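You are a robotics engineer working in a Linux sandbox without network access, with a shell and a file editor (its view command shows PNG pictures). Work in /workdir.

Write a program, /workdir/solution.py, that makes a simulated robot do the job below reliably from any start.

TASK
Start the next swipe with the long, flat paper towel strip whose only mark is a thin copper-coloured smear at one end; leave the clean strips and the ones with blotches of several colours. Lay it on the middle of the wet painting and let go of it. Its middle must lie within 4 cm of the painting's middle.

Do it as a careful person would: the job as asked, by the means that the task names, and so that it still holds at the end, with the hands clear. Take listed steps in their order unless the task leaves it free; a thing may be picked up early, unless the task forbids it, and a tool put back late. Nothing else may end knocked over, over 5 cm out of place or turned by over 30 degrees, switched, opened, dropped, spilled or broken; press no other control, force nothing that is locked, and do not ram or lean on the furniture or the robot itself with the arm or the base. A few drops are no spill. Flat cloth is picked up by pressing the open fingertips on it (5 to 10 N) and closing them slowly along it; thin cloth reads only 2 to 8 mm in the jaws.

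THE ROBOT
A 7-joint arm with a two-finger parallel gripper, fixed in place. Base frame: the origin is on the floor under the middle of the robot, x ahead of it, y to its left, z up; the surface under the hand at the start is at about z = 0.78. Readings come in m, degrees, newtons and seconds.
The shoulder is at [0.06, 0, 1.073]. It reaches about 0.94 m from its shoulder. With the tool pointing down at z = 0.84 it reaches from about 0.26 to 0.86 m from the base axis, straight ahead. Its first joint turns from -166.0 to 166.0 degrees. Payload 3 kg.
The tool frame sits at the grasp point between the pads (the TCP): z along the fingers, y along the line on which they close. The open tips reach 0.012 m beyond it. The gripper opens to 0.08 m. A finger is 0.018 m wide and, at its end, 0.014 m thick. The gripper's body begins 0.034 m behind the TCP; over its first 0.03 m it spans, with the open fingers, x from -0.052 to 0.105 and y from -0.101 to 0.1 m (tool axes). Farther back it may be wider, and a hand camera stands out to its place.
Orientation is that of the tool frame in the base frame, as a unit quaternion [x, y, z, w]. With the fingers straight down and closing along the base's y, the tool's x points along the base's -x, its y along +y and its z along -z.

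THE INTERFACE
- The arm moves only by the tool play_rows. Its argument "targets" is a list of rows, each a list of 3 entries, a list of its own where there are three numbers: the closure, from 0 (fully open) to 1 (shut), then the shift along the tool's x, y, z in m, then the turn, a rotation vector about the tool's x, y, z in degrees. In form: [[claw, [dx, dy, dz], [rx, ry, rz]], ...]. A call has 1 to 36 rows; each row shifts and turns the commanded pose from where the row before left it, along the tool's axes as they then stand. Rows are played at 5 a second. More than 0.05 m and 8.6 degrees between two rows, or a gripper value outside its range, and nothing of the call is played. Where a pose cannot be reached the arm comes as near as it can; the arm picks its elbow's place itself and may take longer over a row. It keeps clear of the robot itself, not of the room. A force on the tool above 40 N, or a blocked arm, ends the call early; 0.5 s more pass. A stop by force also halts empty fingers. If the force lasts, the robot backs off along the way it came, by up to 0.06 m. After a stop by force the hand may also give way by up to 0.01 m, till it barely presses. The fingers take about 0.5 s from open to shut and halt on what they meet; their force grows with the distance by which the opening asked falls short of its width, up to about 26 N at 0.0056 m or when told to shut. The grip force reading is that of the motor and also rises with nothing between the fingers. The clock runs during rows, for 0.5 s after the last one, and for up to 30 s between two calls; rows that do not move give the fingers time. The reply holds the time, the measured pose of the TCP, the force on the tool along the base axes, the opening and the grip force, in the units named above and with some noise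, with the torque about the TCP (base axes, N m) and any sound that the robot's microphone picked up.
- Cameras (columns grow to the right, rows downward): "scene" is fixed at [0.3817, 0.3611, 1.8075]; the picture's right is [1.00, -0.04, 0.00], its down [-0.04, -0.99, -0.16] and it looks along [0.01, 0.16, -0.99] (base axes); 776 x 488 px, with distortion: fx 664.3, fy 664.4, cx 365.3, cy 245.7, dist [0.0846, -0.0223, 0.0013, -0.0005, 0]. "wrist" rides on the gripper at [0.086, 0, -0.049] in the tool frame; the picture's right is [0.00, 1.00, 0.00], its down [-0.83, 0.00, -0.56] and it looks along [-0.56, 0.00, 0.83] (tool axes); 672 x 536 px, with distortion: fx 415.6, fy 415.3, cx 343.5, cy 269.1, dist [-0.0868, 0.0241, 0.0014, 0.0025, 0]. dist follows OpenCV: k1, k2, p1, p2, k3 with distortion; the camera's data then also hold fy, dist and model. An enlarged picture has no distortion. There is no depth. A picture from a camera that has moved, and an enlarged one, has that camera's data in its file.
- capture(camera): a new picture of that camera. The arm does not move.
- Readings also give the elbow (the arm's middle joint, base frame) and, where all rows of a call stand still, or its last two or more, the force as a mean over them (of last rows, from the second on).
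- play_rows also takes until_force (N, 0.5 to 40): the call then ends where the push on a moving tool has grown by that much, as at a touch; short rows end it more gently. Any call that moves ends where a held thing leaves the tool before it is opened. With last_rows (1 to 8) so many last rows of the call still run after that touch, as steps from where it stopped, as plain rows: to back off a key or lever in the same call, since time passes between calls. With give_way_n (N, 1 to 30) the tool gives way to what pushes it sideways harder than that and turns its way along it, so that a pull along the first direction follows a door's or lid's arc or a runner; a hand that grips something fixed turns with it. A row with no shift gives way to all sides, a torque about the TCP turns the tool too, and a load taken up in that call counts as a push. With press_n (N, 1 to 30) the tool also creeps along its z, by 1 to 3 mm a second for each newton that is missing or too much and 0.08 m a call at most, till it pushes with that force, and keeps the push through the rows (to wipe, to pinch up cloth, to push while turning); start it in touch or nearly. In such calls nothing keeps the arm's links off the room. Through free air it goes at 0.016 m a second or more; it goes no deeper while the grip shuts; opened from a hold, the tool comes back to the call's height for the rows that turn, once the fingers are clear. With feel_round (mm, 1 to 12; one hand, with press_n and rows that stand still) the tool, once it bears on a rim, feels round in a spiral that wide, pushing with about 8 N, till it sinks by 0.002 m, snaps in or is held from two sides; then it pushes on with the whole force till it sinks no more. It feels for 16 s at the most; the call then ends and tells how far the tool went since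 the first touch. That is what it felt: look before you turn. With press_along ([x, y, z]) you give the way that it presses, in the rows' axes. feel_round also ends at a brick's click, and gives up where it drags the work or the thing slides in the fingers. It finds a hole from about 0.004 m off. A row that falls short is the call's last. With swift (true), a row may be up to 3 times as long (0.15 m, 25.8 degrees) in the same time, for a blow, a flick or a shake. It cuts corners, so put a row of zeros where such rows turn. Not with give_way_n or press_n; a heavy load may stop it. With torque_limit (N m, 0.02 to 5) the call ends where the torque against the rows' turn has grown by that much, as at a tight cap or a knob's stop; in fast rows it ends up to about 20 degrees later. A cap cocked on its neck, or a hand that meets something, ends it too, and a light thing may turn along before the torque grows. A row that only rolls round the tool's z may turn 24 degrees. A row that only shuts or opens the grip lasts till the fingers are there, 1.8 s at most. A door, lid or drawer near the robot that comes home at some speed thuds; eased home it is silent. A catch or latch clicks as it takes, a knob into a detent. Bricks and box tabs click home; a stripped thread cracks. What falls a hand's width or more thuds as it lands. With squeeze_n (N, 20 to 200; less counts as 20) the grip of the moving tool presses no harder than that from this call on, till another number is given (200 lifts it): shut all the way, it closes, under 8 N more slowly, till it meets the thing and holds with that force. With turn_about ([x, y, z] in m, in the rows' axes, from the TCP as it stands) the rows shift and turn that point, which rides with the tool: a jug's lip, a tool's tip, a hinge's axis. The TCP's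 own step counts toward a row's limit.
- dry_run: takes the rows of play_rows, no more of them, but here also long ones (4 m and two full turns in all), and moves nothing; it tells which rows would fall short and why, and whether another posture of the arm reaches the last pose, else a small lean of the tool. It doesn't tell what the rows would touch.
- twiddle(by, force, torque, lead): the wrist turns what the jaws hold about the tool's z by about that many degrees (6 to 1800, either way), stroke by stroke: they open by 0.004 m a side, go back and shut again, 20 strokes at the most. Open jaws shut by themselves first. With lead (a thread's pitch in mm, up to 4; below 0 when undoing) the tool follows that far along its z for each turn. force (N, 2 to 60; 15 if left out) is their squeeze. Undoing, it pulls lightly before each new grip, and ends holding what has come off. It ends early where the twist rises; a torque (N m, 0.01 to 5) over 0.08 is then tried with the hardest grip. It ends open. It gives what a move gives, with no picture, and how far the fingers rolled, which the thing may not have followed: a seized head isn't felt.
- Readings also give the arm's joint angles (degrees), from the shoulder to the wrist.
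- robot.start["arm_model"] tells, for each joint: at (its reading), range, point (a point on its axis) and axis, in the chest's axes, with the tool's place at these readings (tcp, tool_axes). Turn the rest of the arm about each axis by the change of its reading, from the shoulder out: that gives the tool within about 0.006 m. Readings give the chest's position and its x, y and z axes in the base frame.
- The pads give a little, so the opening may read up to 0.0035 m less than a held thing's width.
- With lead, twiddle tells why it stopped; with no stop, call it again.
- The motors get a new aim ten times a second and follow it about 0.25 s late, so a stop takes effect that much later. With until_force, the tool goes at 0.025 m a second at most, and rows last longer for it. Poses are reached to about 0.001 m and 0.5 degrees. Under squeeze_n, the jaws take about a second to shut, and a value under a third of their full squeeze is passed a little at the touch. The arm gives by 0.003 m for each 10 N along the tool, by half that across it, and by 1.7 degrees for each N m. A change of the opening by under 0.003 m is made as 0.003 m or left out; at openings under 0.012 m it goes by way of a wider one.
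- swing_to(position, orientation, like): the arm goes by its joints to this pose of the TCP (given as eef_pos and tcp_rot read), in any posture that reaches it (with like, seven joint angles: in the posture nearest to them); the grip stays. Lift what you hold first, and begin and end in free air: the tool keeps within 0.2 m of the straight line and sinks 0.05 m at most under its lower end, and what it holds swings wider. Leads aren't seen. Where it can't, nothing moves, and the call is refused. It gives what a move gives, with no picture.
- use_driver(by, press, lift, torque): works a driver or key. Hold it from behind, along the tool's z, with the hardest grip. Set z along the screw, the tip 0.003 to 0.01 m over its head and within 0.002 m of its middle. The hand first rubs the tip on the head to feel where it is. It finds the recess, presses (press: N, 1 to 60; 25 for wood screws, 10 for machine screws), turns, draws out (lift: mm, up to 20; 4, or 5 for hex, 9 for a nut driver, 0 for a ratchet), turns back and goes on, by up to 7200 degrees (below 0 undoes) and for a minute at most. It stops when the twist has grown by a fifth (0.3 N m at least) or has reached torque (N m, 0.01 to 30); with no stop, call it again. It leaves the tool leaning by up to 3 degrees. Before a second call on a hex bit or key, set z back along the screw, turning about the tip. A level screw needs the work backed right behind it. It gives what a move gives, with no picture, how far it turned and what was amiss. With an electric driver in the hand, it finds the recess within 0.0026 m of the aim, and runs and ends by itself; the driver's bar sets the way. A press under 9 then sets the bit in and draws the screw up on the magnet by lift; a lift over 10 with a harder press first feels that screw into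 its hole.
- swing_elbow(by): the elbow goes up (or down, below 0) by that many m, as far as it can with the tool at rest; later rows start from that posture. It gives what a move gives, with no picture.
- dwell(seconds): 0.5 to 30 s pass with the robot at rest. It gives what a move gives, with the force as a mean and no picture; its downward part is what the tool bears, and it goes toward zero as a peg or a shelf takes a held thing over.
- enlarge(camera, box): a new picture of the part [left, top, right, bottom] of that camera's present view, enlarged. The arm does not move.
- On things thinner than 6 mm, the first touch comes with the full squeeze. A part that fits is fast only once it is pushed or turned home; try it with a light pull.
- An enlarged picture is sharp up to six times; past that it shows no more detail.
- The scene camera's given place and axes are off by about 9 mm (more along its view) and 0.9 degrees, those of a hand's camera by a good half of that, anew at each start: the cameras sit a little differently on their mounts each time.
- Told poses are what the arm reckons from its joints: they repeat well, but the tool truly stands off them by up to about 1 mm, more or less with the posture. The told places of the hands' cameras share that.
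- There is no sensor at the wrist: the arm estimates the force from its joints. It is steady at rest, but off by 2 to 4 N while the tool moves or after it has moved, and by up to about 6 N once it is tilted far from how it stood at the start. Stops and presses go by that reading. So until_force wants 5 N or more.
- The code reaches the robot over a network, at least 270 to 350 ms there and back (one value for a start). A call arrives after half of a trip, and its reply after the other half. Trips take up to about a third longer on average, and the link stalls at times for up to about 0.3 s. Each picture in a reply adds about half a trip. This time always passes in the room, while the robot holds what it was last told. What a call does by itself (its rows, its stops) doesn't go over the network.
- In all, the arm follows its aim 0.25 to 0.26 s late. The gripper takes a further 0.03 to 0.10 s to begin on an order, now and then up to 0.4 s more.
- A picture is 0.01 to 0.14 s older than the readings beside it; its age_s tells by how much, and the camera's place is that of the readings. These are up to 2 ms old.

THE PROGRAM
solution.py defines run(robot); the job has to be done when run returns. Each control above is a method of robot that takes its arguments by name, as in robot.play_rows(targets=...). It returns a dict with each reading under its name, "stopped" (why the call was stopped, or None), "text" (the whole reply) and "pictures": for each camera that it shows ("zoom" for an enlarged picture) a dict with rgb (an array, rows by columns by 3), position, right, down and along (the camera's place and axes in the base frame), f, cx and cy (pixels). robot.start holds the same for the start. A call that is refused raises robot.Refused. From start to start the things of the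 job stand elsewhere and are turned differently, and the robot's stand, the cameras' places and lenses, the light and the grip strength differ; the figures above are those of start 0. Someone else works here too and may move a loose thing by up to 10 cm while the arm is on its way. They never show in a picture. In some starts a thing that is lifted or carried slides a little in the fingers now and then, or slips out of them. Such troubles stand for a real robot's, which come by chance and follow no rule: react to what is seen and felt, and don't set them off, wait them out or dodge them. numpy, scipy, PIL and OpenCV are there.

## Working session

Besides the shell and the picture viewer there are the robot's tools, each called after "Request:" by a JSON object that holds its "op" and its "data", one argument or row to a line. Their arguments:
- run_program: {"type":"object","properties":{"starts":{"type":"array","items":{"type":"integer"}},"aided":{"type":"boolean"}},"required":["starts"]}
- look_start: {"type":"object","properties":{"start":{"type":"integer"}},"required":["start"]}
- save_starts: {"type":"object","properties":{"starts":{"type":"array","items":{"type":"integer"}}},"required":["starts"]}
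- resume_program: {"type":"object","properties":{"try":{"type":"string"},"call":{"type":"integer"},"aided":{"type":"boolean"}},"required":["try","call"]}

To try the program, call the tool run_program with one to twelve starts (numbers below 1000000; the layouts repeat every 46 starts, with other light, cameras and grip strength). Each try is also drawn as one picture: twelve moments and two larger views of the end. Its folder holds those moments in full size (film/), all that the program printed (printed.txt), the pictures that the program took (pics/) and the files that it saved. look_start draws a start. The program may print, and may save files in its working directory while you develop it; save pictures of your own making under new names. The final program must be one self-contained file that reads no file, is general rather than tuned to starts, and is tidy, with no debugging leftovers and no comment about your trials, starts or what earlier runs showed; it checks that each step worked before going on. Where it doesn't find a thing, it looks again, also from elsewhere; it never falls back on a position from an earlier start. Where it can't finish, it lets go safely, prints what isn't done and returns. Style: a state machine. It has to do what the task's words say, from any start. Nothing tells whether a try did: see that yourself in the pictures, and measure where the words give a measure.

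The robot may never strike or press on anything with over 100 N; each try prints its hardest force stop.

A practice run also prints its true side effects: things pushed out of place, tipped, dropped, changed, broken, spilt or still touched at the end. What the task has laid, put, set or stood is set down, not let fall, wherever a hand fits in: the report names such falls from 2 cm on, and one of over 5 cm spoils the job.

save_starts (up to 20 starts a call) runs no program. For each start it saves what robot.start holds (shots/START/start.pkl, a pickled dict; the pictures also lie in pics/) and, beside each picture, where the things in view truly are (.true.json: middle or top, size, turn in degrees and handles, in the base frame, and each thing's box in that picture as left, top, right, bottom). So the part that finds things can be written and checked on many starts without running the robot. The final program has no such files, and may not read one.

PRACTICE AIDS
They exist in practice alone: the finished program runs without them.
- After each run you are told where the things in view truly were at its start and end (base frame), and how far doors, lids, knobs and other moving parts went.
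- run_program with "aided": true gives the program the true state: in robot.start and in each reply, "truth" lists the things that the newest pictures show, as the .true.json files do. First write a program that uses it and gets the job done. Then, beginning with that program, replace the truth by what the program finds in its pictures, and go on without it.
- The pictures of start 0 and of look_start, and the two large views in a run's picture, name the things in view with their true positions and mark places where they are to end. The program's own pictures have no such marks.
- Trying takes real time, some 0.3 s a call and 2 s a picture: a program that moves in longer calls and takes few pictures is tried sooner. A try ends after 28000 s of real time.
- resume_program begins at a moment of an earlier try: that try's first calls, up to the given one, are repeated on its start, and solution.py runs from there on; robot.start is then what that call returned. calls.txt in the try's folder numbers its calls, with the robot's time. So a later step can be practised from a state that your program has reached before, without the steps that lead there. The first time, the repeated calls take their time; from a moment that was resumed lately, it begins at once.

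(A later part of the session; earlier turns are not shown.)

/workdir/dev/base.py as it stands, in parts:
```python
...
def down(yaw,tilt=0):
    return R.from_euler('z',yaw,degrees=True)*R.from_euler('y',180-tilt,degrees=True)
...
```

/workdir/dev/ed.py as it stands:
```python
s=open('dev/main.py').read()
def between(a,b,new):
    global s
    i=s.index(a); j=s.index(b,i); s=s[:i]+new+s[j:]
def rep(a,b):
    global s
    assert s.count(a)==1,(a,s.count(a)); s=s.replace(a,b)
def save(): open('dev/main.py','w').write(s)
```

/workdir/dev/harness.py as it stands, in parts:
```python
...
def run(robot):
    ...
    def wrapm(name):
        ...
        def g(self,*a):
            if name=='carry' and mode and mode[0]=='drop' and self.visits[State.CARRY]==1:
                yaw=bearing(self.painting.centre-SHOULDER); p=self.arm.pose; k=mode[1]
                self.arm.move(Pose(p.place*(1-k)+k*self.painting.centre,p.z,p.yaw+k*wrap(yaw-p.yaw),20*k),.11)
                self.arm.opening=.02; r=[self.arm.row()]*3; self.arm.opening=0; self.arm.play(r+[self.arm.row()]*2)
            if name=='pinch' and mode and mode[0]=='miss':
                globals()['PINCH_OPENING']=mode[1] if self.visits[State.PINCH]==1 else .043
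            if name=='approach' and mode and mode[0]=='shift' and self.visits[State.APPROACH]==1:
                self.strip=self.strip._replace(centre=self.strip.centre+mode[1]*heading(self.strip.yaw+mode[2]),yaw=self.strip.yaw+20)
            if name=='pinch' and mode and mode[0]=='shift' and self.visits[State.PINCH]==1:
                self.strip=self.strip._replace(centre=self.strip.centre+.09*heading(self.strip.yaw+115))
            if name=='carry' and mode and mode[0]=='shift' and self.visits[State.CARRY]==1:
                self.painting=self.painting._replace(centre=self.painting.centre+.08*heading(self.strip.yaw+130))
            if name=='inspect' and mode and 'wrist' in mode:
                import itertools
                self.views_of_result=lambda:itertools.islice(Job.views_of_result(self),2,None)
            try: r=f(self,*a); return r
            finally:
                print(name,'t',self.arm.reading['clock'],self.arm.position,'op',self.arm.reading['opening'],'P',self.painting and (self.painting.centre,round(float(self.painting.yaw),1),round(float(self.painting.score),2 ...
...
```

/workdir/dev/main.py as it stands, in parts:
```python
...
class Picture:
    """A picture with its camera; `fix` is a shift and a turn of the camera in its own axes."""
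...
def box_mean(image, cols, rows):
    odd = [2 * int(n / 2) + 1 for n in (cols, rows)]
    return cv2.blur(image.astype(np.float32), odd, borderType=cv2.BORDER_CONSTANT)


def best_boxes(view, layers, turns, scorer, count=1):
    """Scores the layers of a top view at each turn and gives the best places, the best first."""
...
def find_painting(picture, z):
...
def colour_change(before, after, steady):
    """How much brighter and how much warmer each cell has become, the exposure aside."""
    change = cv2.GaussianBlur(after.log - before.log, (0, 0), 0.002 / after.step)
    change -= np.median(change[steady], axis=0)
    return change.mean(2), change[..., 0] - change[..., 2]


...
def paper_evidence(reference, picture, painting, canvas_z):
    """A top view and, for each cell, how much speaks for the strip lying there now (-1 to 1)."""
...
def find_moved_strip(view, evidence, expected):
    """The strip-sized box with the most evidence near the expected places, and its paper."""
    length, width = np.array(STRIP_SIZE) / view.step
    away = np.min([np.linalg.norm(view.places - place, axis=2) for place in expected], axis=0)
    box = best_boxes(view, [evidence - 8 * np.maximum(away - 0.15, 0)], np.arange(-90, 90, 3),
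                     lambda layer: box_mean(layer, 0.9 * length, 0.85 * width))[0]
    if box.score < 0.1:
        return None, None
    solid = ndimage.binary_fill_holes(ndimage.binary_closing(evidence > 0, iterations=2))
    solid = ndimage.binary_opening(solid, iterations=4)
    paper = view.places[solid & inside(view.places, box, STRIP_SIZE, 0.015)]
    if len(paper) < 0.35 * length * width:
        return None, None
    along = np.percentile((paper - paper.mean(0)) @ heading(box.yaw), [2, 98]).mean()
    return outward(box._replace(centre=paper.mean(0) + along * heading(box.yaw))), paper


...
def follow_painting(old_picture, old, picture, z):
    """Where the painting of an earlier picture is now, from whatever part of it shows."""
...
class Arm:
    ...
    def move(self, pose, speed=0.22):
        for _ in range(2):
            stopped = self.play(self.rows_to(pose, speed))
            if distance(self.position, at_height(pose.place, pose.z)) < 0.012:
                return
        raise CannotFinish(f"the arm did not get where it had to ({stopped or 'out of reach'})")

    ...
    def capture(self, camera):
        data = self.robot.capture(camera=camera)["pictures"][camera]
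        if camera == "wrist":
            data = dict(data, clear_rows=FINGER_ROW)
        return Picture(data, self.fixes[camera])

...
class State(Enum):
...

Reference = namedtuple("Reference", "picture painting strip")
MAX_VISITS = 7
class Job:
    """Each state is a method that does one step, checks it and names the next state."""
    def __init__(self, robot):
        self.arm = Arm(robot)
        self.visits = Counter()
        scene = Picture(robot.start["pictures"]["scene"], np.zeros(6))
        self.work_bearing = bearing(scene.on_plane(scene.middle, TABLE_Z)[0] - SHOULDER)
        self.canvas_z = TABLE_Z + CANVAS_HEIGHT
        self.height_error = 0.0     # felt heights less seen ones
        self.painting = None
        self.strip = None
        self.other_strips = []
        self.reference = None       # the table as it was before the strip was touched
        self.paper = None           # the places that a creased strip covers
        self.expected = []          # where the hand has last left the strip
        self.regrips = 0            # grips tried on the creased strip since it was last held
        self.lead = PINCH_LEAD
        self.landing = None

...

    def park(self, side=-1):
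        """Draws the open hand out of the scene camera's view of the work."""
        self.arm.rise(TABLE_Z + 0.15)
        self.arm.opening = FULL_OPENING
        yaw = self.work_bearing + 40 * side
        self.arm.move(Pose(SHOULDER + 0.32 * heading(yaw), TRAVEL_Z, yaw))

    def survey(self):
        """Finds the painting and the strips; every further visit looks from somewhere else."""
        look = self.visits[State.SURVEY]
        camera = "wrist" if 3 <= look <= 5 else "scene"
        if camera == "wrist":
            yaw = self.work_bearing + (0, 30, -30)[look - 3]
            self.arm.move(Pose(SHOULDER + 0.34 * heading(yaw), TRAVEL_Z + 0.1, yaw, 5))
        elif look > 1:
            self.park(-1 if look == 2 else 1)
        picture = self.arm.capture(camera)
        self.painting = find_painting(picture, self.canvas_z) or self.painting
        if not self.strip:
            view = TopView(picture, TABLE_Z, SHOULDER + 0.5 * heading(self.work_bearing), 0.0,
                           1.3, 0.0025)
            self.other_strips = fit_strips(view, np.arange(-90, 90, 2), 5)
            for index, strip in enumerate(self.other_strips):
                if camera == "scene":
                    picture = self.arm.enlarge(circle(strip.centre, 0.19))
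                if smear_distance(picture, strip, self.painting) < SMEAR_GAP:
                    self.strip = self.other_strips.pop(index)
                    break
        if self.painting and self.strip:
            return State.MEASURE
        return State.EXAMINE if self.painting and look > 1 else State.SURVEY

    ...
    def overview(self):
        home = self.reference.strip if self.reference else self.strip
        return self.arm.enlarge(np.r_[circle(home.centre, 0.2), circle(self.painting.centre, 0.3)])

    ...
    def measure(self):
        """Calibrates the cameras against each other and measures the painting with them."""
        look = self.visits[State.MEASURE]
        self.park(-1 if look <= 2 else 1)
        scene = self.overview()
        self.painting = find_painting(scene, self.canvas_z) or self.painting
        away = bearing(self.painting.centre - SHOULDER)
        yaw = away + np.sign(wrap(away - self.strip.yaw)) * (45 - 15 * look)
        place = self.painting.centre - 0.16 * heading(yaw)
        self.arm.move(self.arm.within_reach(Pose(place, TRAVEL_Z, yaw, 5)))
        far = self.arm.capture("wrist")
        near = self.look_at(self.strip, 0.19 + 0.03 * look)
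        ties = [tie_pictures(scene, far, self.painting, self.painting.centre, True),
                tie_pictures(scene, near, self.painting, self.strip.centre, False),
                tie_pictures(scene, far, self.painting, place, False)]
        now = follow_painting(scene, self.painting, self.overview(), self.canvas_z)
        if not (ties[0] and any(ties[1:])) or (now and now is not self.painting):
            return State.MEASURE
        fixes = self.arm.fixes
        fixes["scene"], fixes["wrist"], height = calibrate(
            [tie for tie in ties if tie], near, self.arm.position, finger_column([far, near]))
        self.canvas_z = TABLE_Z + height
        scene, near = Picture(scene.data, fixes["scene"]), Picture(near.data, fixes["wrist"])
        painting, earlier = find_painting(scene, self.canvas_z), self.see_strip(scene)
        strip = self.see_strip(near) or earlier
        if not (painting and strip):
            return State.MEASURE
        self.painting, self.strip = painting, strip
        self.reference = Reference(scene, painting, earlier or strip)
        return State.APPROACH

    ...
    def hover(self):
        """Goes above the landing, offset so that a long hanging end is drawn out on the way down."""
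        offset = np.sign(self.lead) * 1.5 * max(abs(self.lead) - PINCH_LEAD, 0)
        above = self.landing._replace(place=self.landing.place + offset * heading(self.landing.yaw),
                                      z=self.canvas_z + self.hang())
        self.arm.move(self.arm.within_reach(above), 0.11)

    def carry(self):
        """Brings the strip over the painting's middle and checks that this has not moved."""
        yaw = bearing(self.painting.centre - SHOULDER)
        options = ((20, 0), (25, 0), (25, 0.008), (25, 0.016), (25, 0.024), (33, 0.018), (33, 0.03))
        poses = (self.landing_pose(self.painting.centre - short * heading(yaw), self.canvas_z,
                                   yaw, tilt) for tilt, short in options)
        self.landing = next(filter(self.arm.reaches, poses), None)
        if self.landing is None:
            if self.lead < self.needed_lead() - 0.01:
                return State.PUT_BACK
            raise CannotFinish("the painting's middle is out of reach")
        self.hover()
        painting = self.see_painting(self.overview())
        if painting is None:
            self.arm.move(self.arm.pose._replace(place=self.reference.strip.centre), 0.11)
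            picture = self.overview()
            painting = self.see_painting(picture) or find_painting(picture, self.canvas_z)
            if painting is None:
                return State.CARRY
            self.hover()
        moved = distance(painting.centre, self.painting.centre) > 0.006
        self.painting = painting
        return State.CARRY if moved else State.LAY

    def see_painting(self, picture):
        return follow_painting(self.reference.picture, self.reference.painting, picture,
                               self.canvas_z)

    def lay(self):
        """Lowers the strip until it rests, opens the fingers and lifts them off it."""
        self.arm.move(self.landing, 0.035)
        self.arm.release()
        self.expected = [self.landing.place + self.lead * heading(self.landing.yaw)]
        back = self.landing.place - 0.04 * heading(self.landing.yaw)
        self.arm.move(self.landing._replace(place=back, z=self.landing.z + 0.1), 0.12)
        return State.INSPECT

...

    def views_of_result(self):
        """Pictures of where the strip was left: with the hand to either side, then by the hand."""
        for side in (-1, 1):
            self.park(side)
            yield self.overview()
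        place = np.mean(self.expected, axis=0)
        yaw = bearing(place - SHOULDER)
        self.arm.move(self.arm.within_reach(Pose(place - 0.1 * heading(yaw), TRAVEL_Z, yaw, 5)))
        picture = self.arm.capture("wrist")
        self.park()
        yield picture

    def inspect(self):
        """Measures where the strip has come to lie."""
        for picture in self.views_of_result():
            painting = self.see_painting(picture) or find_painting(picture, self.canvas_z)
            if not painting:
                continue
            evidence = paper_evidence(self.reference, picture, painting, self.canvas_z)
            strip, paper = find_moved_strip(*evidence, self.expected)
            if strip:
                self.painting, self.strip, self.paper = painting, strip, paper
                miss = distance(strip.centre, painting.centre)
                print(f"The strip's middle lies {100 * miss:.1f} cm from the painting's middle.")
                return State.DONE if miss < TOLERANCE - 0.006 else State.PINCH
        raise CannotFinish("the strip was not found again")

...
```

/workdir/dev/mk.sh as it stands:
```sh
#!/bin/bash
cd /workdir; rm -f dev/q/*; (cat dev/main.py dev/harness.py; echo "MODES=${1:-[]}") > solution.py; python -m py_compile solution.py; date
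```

Request:
{"op": "run_program", "data": {
  "starts": [24,1]
}}

```text
start 24: the program ran to its end; ended at 93 s after 44 calls; force stops 0; side effects: none; picture: runs/019_start24/film.png
truly, at the start (base frame, m): copper-stained paper strip middle [0.167, 0.471, 0.781], its own corners [[0.276, 0.513, 0.782], [0.236, 0.565, 0.782], [0.058, 0.429, 0.78], [0.098, 0.378, 0.787]], 100% lying open; wet painting middle [0.536, 0.649, 0.801], turned 33.0 degrees; paper towel strip middle [0.269, 0.269, 0.78], its own corners [[0.337, 0.174, 0.78], [0.375, 0.221, 0.78], [0.201, 0.363, 0.78], [0.163, 0.317, 0.78]], 100% lying open; drip pad middle [0.45, 0.59, 0.781], its own corners [[0.854, 0.583, 0.781], [0.443, 0.994, 0.781], [0.047, 0.598, 0.781], [0.458, 0.187, 0.781]], 100% lying open; used paper strip middle [0.18, 0.615, 0.783], its own corners [[0.2, 0.536, 0.782], [0.247, 0.569, 0.782], [0.158, 0.693, 0.782], [0.114, 0.661, 0.782]], 100% lying open; paper towel strip middle [0.579, 0.236, 0.78], its own corners [[0.638, 0.304, 0.78], [0.583, 0.326, 0.782], [0.519, 0.168, 0.78], [0.575, 0.146, 0.78]], 100% lying open; paper towel strip middle [0.581, 0.236, 0.782], its own corners [[0.67, 0.312, 0.781], [0.62, 0.346, 0.781], [0.493, 0.16, 0.78], [0.542, 0.126, 0.78]], 100% lying open; used paper strip middle [0.149, 0.685, 0.785], its own corners [[0.123, 0.611, 0.782], [0.188, 0.615, 0.782], [0.16, 0.687, 0.784], [0.102, 0.718, 0.787]], 84% lying open; paper towel strip middle [0.577, 0.227, 0.781], its own corners [[0.65, 0.295, 0.781], [0.598, 0.324, 0.782], [0.504, 0.159, 0.78], [0.557, 0.13, 0.78]], 100% lying open; paper towel strip middle [0.584, 0.228, 0.783], its own corners [[0.692, 0.273, 0.78], [0.655, 0.321, 0.783], [0.477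, 0.184, 0.78], [0.514, 0.136, 0.782]], 100% lying open; paper towel strip middle [0.594, 0.238, 0.782], its own corners [[0.696, 0.294, 0.78], [0.654, 0.337, 0.781], [0.492, 0.181, 0.781], [0.534, 0.138, 0.782]], 100% lying open; paper towel strip middle [0.602, 0.248, 0.781], its own corners [[0.684, 0.331, 0.78], [0.632, 0.36, 0.782], [0.521, 0.165, 0.781], [0.573, 0.135, 0.781]], 100% lying open; paper towel strip middle [0.583, 0.21, 0.785], its own corners [[0.697, 0.232, 0.791], [0.671, 0.286, 0.783], [0.469, 0.188, 0.78], [0.495, 0.134, 0.78]], 100% lying open; silicone spatula middle [0.704, 0.408, 0.836], turned -98.0 degrees
truly, at the end (base frame, m): copper-stained paper strip middle [0.224, 0.542, 0.786], its own corners [[0.334, 0.569, 0.782], [0.298, 0.624, 0.782], [0.116, 0.525, 0.789], [0.144, 0.466, 0.782]], 93% lying open; wet painting middle [0.536, 0.649, 0.801], turned 33.0 degrees; paper towel strip middle [0.269, 0.269, 0.78], its own corners [[0.337, 0.174, 0.78], [0.375, 0.221, 0.78], [0.201, 0.363, 0.78], [0.163, 0.317, 0.78]], 100% lying open; paper towel strip middle [0.583, 0.21, 0.785], its own corners [[0.697, 0.232, 0.791], [0.671, 0.286, 0.783], [0.469, 0.188, 0.78], [0.495, 0.134, 0.78]], 100% lying open; dial middle [0.544, -0.106, 0.828], turned to 0.0 degrees (shut 0.0, open 355.0); paper towel strip middle [0.577, 0.227, 0.781], its own corners [[0.65, 0.295, 0.781], [0.598, 0.324, 0.782], [0.504, 0.159, 0.78], [0.557, 0.13, 0.78]], 100% lying open; paper towel strip middle [0.584, 0.228, 0.783], its own corners [[0.692, 0.273, 0.78], [0.655, 0.321, 0.783], [0.477, 0.184, 0.78], [0.514, 0.136, 0.782]], 100% lying open; paper towel strip middle [0.581, 0.236, 0.782], its own corners [[0.67, 0.312, 0.781], [0.62, 0.346, 0.781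], [0.493, 0.16, 0.78], [0.542, 0.126, 0.78]], 100% lying open; paper towel strip middle [0.579, 0.236, 0.78], its own corners [[0.638, 0.304, 0.78], [0.583, 0.326, 0.782], [0.519, 0.168, 0.78], [0.575, 0.146, 0.78]], 100% lying open; old paint brush middle [0.625, 0.185, 0.789], turned 42.0 degrees; ball stylus middle [0.621, 0.15, 0.786], turned 46.0 degrees; paper towel strip middle [0.594, 0.238, 0.782], its own corners [[0.696, 0.294, 0.78], [0.654, 0.337, 0.781], [0.492, 0.181, 0.781], [0.534, 0.138, 0.782]], 100% lying open; kitchen timer middle [0.544, -0.106, 0.797], turned 150.0 degrees; paper towel strip middle [0.602, 0.248, 0.781], its own corners [[0.684, 0.331, 0.78], [0.632, 0.36, 0.782], [0.521, 0.165, 0.781], [0.573, 0.135, 0.781]], 100% lying open; ball stylus middle [0.657, 0.167, 0.785], turned 50.0 degrees; ball stylus middle [0.668, 0.167, 0.783], turned 49.0 degrees
truly, parts that move: torch igniter slides from 0 (shut) to 6 (open) mm: -0 at the start, -0 to -0 on the way, -0 at the end; torch gas knob turns from 0 (shut) to 90 (open) degrees: 0 at the start, 0 to 0 on the way, 0 at the end; dial turns from 0 (shut) to 355 (open) degrees: 0 at the start, 0 to 0 on the way, 0 at the end
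MODE ('drop', 0.2, 'wrist')
The strip has slipped out of the fingers.
The strip's middle lies 35.9 cm from the painting's middle.
The pinch did not take the strip.
Not done: the strip is not known to lie on the painting's middle, as the strip was not found again.

start 1: the program ran to its end; ended at 103 s after 50 calls; force stops 0; side effects: none; picture: runs/019_start1/film.png
truly, at the start (base frame, m): copper-stained paper strip middle [0.273, 0.436, 0.781], its own corners [[0.382, 0.477, 0.782], [0.343, 0.53, 0.782], [0.164, 0.394, 0.78], [0.204, 0.342, 0.787]], 100% lying open; wet painting middle [0.597, 0.651, 0.801], turned 42.0 degrees; torch igniter middle [-0.018, 0.654, 0.908], slid to -0.0 (shut 0.0, open 0.006); used paper strip middle [0.286, 0.579, 0.783], its own corners [[0.306, 0.501, 0.782], [0.353, 0.534, 0.782], [0.264, 0.657, 0.782], [0.22, 0.626, 0.782]], 100% lying open; butane torch middle [-0.049, 0.686, 0.853], turned 135.0 degrees; used paper strip middle [0.255, 0.649, 0.785], its own corners [[0.229, 0.576, 0.782], [0.294, 0.579, 0.782], [0.266, 0.652, 0.784], [0.208, 0.683, 0.787]], 84% lying open; paper towel strip middle [0.375, 0.233, 0.78], its own corners [[0.443, 0.139, 0.78], [0.481, 0.185, 0.78], [0.307, 0.328, 0.78], [0.269, 0.281, 0.78]], 100% lying open
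truly, at the end (base frame, m): copper-stained paper strip middle [0.592, 0.656, 0.826], its own corners [[0.682, 0.721, 0.822], [0.627, 0.757, 0.821], [0.498, 0.606, 0.825], [0.543, 0.558, 0.823]], 89% lying open; wet painting middle [0.597, 0.651, 0.801], turned 42.0 degrees; paper towel strip middle [0.375, 0.233, 0.78], its own corners [[0.443, 0.139, 0.78], [0.481, 0.185, 0.78], [0.307, 0.328, 0.78], [0.269, 0.281, 0.78]], 100% lying open; dial middle [0.651, -0.141, 0.828], turned to 0.0 degrees (shut 0.0, open 355.0); kitchen timer middle [0.651, -0.141, 0.797], turned 150.0 degrees; paper towel strip middle [0.689, 0.175, 0.785], its own corners [[0.803, 0.197, 0.791], [0.777, 0.251, 0.783], [0.575, 0.153, 0.78], [0.601, 0.099, 0.78]], 100% lying open
truly, parts that move: torch igniter slides from 0 (shut) to 6 (open) mm: -0 at the start, -0 to -0 on the way, -0 at the end; dial turns from 0 (shut) to 355 (open) degrees: 0 at the start, 0 to 0 on the way, 0 at the end
MODE ('shift', 0.08, 90)
The pinch did not take the strip.
The strip's middle lies 0.6 cm from the painting's middle.
Done: the strip lies on the middle of the painting and the hand is clear.
```

```bash
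cd /workdir; sed 's/array//g; s/np.float64//g' runs/019_start24/log.txt | cut -c1-200 | tail -4; python dev/ev.py runs/019_start24/ev*.pkl
```

```text
pinch t 45.4 [0.1536 0.4607 0.9226] op 0.002 P (([0.5366, 0.65  ]), 33.5, 0.84) S (([0.1675, 0.472 ]), 38.0, 0.66) cz 0.8204 he -0.0002 lead 0.017  
  match 22inspect t 64.1 [0.3572 0.1114 1.0702] op 0.0797 P (([0.5366, 0.65  ]), 33.5, 0.84) S (([0.2695, 0.4093]), 3.0, 0.99) cz 0.8204 he -0.0002 lead 0.017  
pinch t 76.9 [0.2526 0.4077 0.8325] op 0.0 P (([0.5366, 0.65  ]), 33.5, 0.84) S (([0.2695, 0.4093]), 3.0, 0.99) cz 0.8204 he -0.0002 lead 0.017  
  match Noneinspect t 91.5 [0.3574 0.1119 1.0705] op 0.0799 P (([0.5366, 0.65  ]), 33.5, 0.84) S (([0.2695, 0.4093]), 3.0, 0.99) cz 0.8204 he -0.0002 lead 0.017  
runs/019_start24/ev1.pkl (array([0.2714, 0.4074]), 3, 1.0, 5641, 'miss', 0.3594)
```

View /workdir/dev/o.png

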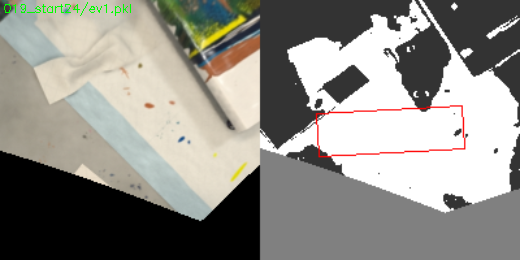

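```bash
cd /workdir; cat > dev/t.py <<'E'
from ed import *
rep('''    away = np.min([np.linalg.norm(view.places - place, axis=2) for place in expected], axis=0)
    box = best_boxes(view, [evidence - 8 * np.maximum(away - 0.15, 0)], np.arange(-90, 90, 3),
                     lambda layer: box_mean(layer, 0.9 * length, 0.85 * width))[0]
''','''
    def scorer(paper, doubt):
        spills_over = np.maximum(box_mean(paper, 1.3 * length, 2.5 * width) - 0.1, 0)
        return box_mean(paper - doubt, 0.9 * length, 0.85 * width) - 3 * spills_over

    away = np.min([np.linalg.norm(view.places - place, axis=2) for place in expected], axis=0)
    layers = [evidence, 8 * np.maximum(away - 0.15, 0)]
    box = best_boxes(view, layers, np.arange(-90, 90, 3), scorer)[0]
''')
rep('''"picture painting strip")''','''"pose picture painting strip")''')
rep('''        self.reference = None       # the table as it was before the strip was touched
''','''        self.park_side = -1
        self.reference = None       # the scene camera's view from before the strip was touched
        self.wrist_references = []
''')
rep('''    def park(self, side=-1):''','''    def park(self):''')
rep("40 * side","40 * self.park_side")
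rep('''            self.park(-1 if look == 2 else 1)
''','''            self.park_side = 1 if look == 6 else -1
            self.park()
''')
rep('''        self.park(-1 if look <= 2 else 1)
        scene = self.overview()
''','''        if look > 2:
            self.park_side *= -1
        self.park()
        parked, scene = self.arm.pose, self.overview()
''')
rep('''        far = self.arm.capture("wrist")
''','''        far_pose, far = self.arm.pose, self.arm.capture("wrist")
''')
rep('''        scene, near = Picture(scene.data, fixes["scene"]), Picture(near.data, fixes["wrist"])
''','''        scene = Picture(scene.data, fixes["scene"])
        near, far = (Picture(picture.data, fixes["wrist"]) for picture in (near, far))
''')
rep('''        self.reference = Reference(scene, painting, earlier or strip)
''','''        self.reference = Reference(parked, scene, painting, earlier or strip)
        self.wrist_references = [Reference(self.arm.pose, near, painting, strip),
                                 Reference(far_pose, far, painting, strip)]
''')
between('''    def views_of_result(self):''','''            strip, paper = find_moved''','''    def second_looks(self):
        """Each reference with a new picture from the same place, the scene camera's first."""
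        self.park()
        yield self.reference, self.overview()
        for reference in self.wrist_references:
            self.arm.move(reference.pose)
            yield reference, self.arm.capture("wrist")

    def inspect(self):
        """Measures where the strip has come to lie."""
        for reference, picture in self.second_looks():
            painting = (self.see_painting(reference, picture)
                        or find_painting(picture, self.canvas_z) or self.painting)
            self.painting = painting
            evidence = paper_evidence(reference, picture, painting, self.canvas_z)
''')
rep("self.painting, self.strip, self.paper = painting, strip, paper","self.strip, self.paper = strip, paper")
between('''    def see_painting(''','''    def lay(''','''    def see_painting(self, reference, picture):
        return follow_painting(reference.picture, reference.painting, picture, self.canvas_z)

''')
rep("self.see_painting(self.overview())","self.see_painting(self.reference, self.overview())")
rep('''            painting = self.see_painting(picture) or find_painting(picture, self.canvas_z)
''','''            painting = (self.see_painting(self.reference, picture)
                        or find_painting(picture, self.canvas_z))
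''')
rep('''    change -= np.median(change[steady], axis=0)
''','''    if steady.any():
        change -= np.median(change[steady], axis=0)
''')
save()
h=open('dev/harness.py').read()
h=h.replace("self.views_of_result=lambda:itertools.islice(Job.views_of_result(self),2,None)","self.second_looks=lambda:itertools.islice(Job.second_looks(self),1,None)")
open('dev/harness.py','w').write(h)
E
python dev/t.py; python dev/ev.py runs/018*/ev*.pkl; dev/mk.sh "[('drop',0.2,'wrist')]"
```

```text
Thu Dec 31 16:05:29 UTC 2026Traceback (most recent call last):
  File "/workdir/dev/ev.py", line 9, in <module>
    ref,pic,pa,cz=load(f)
                  ~~~~^^^
  File "/workdir/dev/ev.py", line 5, in load
    ref=Reference(Picture(rp,np.zeros(6)),Box(*rpa),Box(*rs)); return ref,Picture(p,np.zeros(6)),Box(*pa),cz
TypeError: Reference.__new__() missing 1 required positional argument: 'strip'
```

Request:
{"op": "run_program", "data": {
  "starts": [24]
}}

```text
start 24: the program ran to its end; ended at 99 s after 47 calls; force stops 0; side effects: none; picture: runs/020_start24/film.png
truly, at the start (base frame, m): copper-stained paper strip middle [0.167, 0.471, 0.781], its own corners [[0.276, 0.513, 0.782], [0.236, 0.565, 0.782], [0.058, 0.429, 0.78], [0.098, 0.378, 0.787]], 100% lying open; wet painting middle [0.536, 0.649, 0.801], turned 33.0 degrees; paper towel strip middle [0.269, 0.269, 0.78], its own corners [[0.337, 0.174, 0.78], [0.375, 0.221, 0.78], [0.201, 0.363, 0.78], [0.163, 0.317, 0.78]], 100% lying open; drip pad middle [0.45, 0.59, 0.781], its own corners [[0.854, 0.583, 0.781], [0.443, 0.994, 0.781], [0.047, 0.598, 0.781], [0.458, 0.187, 0.781]], 100% lying open; used paper strip middle [0.18, 0.615, 0.783], its own corners [[0.2, 0.536, 0.782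], [0.247, 0.569, 0.782], [0.158, 0.693, 0.782], [0.114, 0.661, 0.782]], 100% lying open; paper towel strip middle [0.579, 0.236, 0.78], its own corners [[0.638, 0.304, 0.78], [0.583, 0.326, 0.782], [0.519, 0.168, 0.78], [0.575, 0.146, 0.78]], 100% lying open; paper towel strip middle [0.581, 0.236, 0.782], its own corners [[0.67, 0.312, 0.781], [0.62, 0.346, 0.781], [0.493, 0.16, 0.78], [0.542, 0.126, 0.78]], 100% lying open; used paper strip middle [0.149, 0.685, 0.785], its own corners [[0.123, 0.611, 0.782], [0.188, 0.615, 0.782], [0.16, 0.687, 0.784], [0.102, 0.718, 0.787]], 84% lying open; paper towel strip middle [0.577, 0.227, 0.781], its own corners [[0.65, 0.295, 0.781], [0.598, 0.324, 0.782], [0.504, 0.159, 0.78], [0.557, 0.13, 0.78]], 100% lying open; paper towel strip middle [0.584, 0.228, 0.783], its own corners [[0.692, 0.273, 0.78], [0.655, 0.321, 0.783], [0.477, 0.184, 0.78], [0.514, 0.136, 0.782]], 100% lying open; paper towel strip middle [0.594, 0.238, 0.782], its own corners [[0.696, 0.294, 0.78], [0.654, 0.337, 0.781], [0.492, 0.181, 0.781], [0.534, 0.138, 0.782]], 100% lying open; paper towel strip middle [0.602, 0.248, 0.781], its own corners [[0.684, 0.331, 0.78], [0.632, 0.36, 0.782], [0.521, 0.165, 0.781], [0.573, 0.135, 0.781]], 100% lying open; paper towel strip middle [0.583, 0.21, 0.785], its own corners [[0.697, 0.232, 0.791], [0.671, 0.286, 0.783], [0.469, 0.188, 0.78], [0.495, 0.134, 0.78]], 100% lying open; silicone spatula middle [0.704, 0.408, 0.836], turned -98.0 degrees
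truly, at the end (base frame, m): copper-stained paper strip middle [0.534, 0.643, 0.829], its own corners [[0.628, 0.702, 0.829], [0.579, 0.73, 0.863], [0.438, 0.6, 0.821], [0.478, 0.548, 0.821]], 78% lying open; wet painting middle [0.536, 0.649, 0.801], turned 33.0 degrees; silicone spatula middle [0.703, 0.409, 0.834], turned -99.0 degrees; drip pad middle [0.45, 0.59, 0.781], its own corners [[0.854, 0.583, 0.781], [0.443, 0.994, 0.781], [0.047, 0.598, 0.781], [0.458, 0.187, 0.781]], 100% lying open; paint cup middle [0.71, 0.449, 0.803], turned 135.0 degrees; silicone spatula middle [0.759, 0.458, 0.834], turned -101.0 degrees; lid middle [0.804, 0.57, 0.85], turned 105.0 degrees; paint cup middle [0.773, 0.5, 0.802], turned 135.0 degrees; paper towel strip middle [0.581, 0.236, 0.782], its own corners [[0.67, 0.312, 0.781], [0.62, 0.346, 0.781], [0.493, 0.16, 0.78], [0.542, 0.126, 0.78]], 100% lying open; paper towel strip middle [0.594, 0.238, 0.782], its own corners [[0.696, 0.294, 0.78], [0.654, 0.337, 0.781], [0.492, 0.181, 0.781], [0.534, 0.138, 0.782]], 100% lying open; paper towel strip middle [0.584, 0.228, 0.783], its own corners [[0.692, 0.273, 0.78], [0.655, 0.321, 0.783], [0.477, 0.184, 0.78], [0.514, 0.136, 0.782]], 100% lying open; small paint bottle middle [0.804, 0.57, 0.82], turned 105.0 degrees; lid middle [0.843, 0.543, 0.85], turned 155.0 degrees; lid middle [0.829, 0.595, 0.85], turned -155.0 degrees; paper towel strip middle [0.583, 0.21, 0.785], its own corners [[0.697, 0.232, 0.791], [0.671, 0.286, 0.783], [0.469, 0.188, 0.78], [0.495, 0.134, 0.78]], 100% lying open; small paint bottle middle [0.843, 0.543, 0.82], turned 155.0 degrees
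truly, parts that move: torch igniter slides from 0 (shut) to 6 (open) mm: -0 at the start, -0 to -0 on the way, -0 at the end; torch gas knob turns from 0 (shut) to 90 (open) degrees: 0 at the start, 0 to 0 on the way, 0 at the end
MODE ('drop', 0.2, 'wrist')
The strip has slipped out of the fingers.
The strip's middle lies 35.9 cm from the painting's middle.
The strip's middle lies 0.6 cm from the painting's middle.
Done: the strip lies on the middle of the painting and the hand is clear.
```

```bash
cd /workdir; sed -i 's/ref=Reference(Picture/ref=Reference(None,Picture/' dev/ev.py; python dev/ev.py runs/018*/ev*.pkl runs/020*/ev*.pkl runs/019_start24/ev1.pkl | sed 's/array//'; cp dev/main.py solution.py; awk 'length>100{print FILENAME": "FNR}' dev/main.py; python -m pyflakes dev/main.py 2>&1 | head -3; sed -n '/^    def carry/,$p' dev/main.py
```

```text
runs/018_start14/ev1.pkl (([0.3761, 0.6668]), 42, 0.61, 3025, 'miss', 0.2006)
runs/018_start14/ev2.pkl (([0.5501, 0.762 ]), 63, 0.89, 3277, 'miss', 0.0138)
runs/018_start17/ev1.pkl (([0.5262, 0.6217]), 39, 0.89, 3182, 'miss', 0.0996)
runs/018_start17/ev2.pkl (([0.6169, 0.6789]), 45, 0.9, 3252, 'miss', 0.008)
runs/018_start26/ev1.pkl (([0.3125, 0.4895]), 15, 0.46, 1952, 'miss', 0.3542)
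runs/018_start26/ev2.pkl (([0.6393, 0.6175]), 51, 0.86, 3140, 'miss', 0.0077)
runs/018_start6/ev1.pkl (([0.1924, 0.4984]), 18, 0.73, 2779, 'miss', 0.4163)
runs/018_start6/ev2.pkl (([0.5508, 0.6511]), 6, 0.4, 2122, 'miss', 0.0268)
runs/020_start24/ev1.pkl (([0.2357, 0.4543]), -3, 0.74, 3098, 'miss', 0.3588)
runs/020_start24/ev2.pkl None
runs/020_start24/ev3.pkl (([0.5386, 0.6556]), 48, 0.81, 3519, 'miss', 0.0062)
runs/019_start24/ev1.pkl (([0.2373, 0.529 ]), 21, 0.71, 4379, 'miss', 0.3229)
dev/main.py: 921
python3.13: No module named pyflakes
    def carry(self):
        """Brings the strip over the painting's middle and checks that this has not moved."""
        yaw = bearing(self.painting.centre - SHOULDER)
        options = ((20, 0), (25, 0), (25, 0.008), (25, 0.016), (25, 0.024), (33, 0.018), (33, 0.03))
        poses = (self.landing_pose(self.painting.centre - short * heading(yaw), self.canvas_z,
                                   yaw, tilt) for tilt, short in options)
        self.landing = next(filter(self.arm.reaches, poses), None)
        if self.landing is None:
            if self.lead < self.needed_lead() - 0.01:
                return State.PUT_BACK
            raise CannotFinish("the painting's middle is out of reach")
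        self.hover()
        painting = self.see_painting(self.reference, self.overview())
        if painting is None:
            self.arm.move(self.arm.pose._replace(place=self.reference.strip.centre), 0.11)
            picture = self.overview()
            painting = (self.see_painting(self.reference, picture)
                        or find_painting(picture, self.canvas_z))
            if painting is None:
                return State.CARRY
            self.hover()
        moved = distance(painting.centre, self.painting.centre) > 0.006
        self.painting = painting
        return State.CARRY if moved else State.LAY

    def see_painting(self, reference, picture):
        return follow_painting(reference.picture, reference.painting, picture, self.canvas_z)

    def lay(self):
        """Lowers the strip until it rests, opens the fingers and lifts them off it."""
        self.arm.move(self.landing, 0.035)
        self.arm.release()
        self.expected = [self.landing.place + self.lead * heading(self.landing.yaw)]
        back = self.landing.place - 0.04 * heading(self.landing.yaw)
        self.arm.move(self.landing._replace(place=back, z=self.landing.z + 0.1), 0.12)
        return State.INSPECT

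    def put_back(self):
        """Lays the strip where it came from, to be gripped anew or to be left there."""
        home = self.reference.strip
        self.arm.rise(self.canvas_z + self.hang(), 0.1)
        self.landing = self.landing_pose(home.centre, TABLE_Z, home.yaw, 0)
        self.hover()
        return self.lay()

    def second_looks(self):
        """Each reference with a new picture from the same place, the scene camera's first."""
        self.park()
        yield self.reference, self.overview()
        for reference in self.wrist_references:
            self.arm.move(reference.pose)
            yield reference, self.arm.capture("wrist")

    def inspect(self):
        """Measures where the strip has come to lie."""
        for reference, picture in self.second_looks():
            painting = (self.see_painting(reference, picture)
                        or find_painting(picture, self.canvas_z) or self.painting)
            self.painting = painting
            evidence = paper_evidence(reference, picture, painting, self.canvas_z)
            strip, paper = find_moved_strip(*evidence, self.expected)
            if strip:
                self.strip, self.paper = strip, paper
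                miss = distance(strip.centre, painting.centre)
                print(f"The strip's middle lies {100 * miss:.1f} cm from the painting's middle.")
                return State.DONE if miss < TOLERANCE - 0.006 else State.PINCH
        raise CannotFinish("the strip was not found again")

    def let_go(self):
        """Sets down what is held, if that can be done, and clears the hand."""
        for step in (self.put_back, self.arm.release):
            if self.arm.holding:
                self.attempt(step)
        self.attempt(self.park)

    def attempt(self, step):
        try:
            step()
        except (CannotFinish, StripLost, self.arm.robot.Refused) as trouble:
            print(f"While clearing up: {trouble}.")


def run(robot):
    job = Job(robot)
    try:
        job.run()
        print("Done: the strip lies on the middle of the painting and the hand is clear.")
    except (CannotFinish, robot.Refused) as trouble:
        job.let_go()
        print(f"Not done: the strip is not known to lie on the painting's middle, as {trouble}.")
```

```bash
cd /workdir; cat > dev/t.py <<'E'
from ed import *
rep('''"""Goes above the landing, offset so that a long hanging end is drawn out on the way down."""''','''"""Goes above the landing, offset so that a long hanging end is drawn out as it sinks."""''')
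save()
h=open('dev/harness.py').read()
h=h.replace("            try: r=f(self,*a)","""            if name=='carry' and mode and 'blind' in mode and self.visits[State.CARRY]==1:
                def once(*a): del self.see_painting
                self.see_painting=once
            try: r=f(self,*a)""")
open('dev/harness.py','w').write(h)
E
python dev/t.py; dev/mk.sh "[('blind',)]"
```

```text
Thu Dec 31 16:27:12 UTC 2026
```

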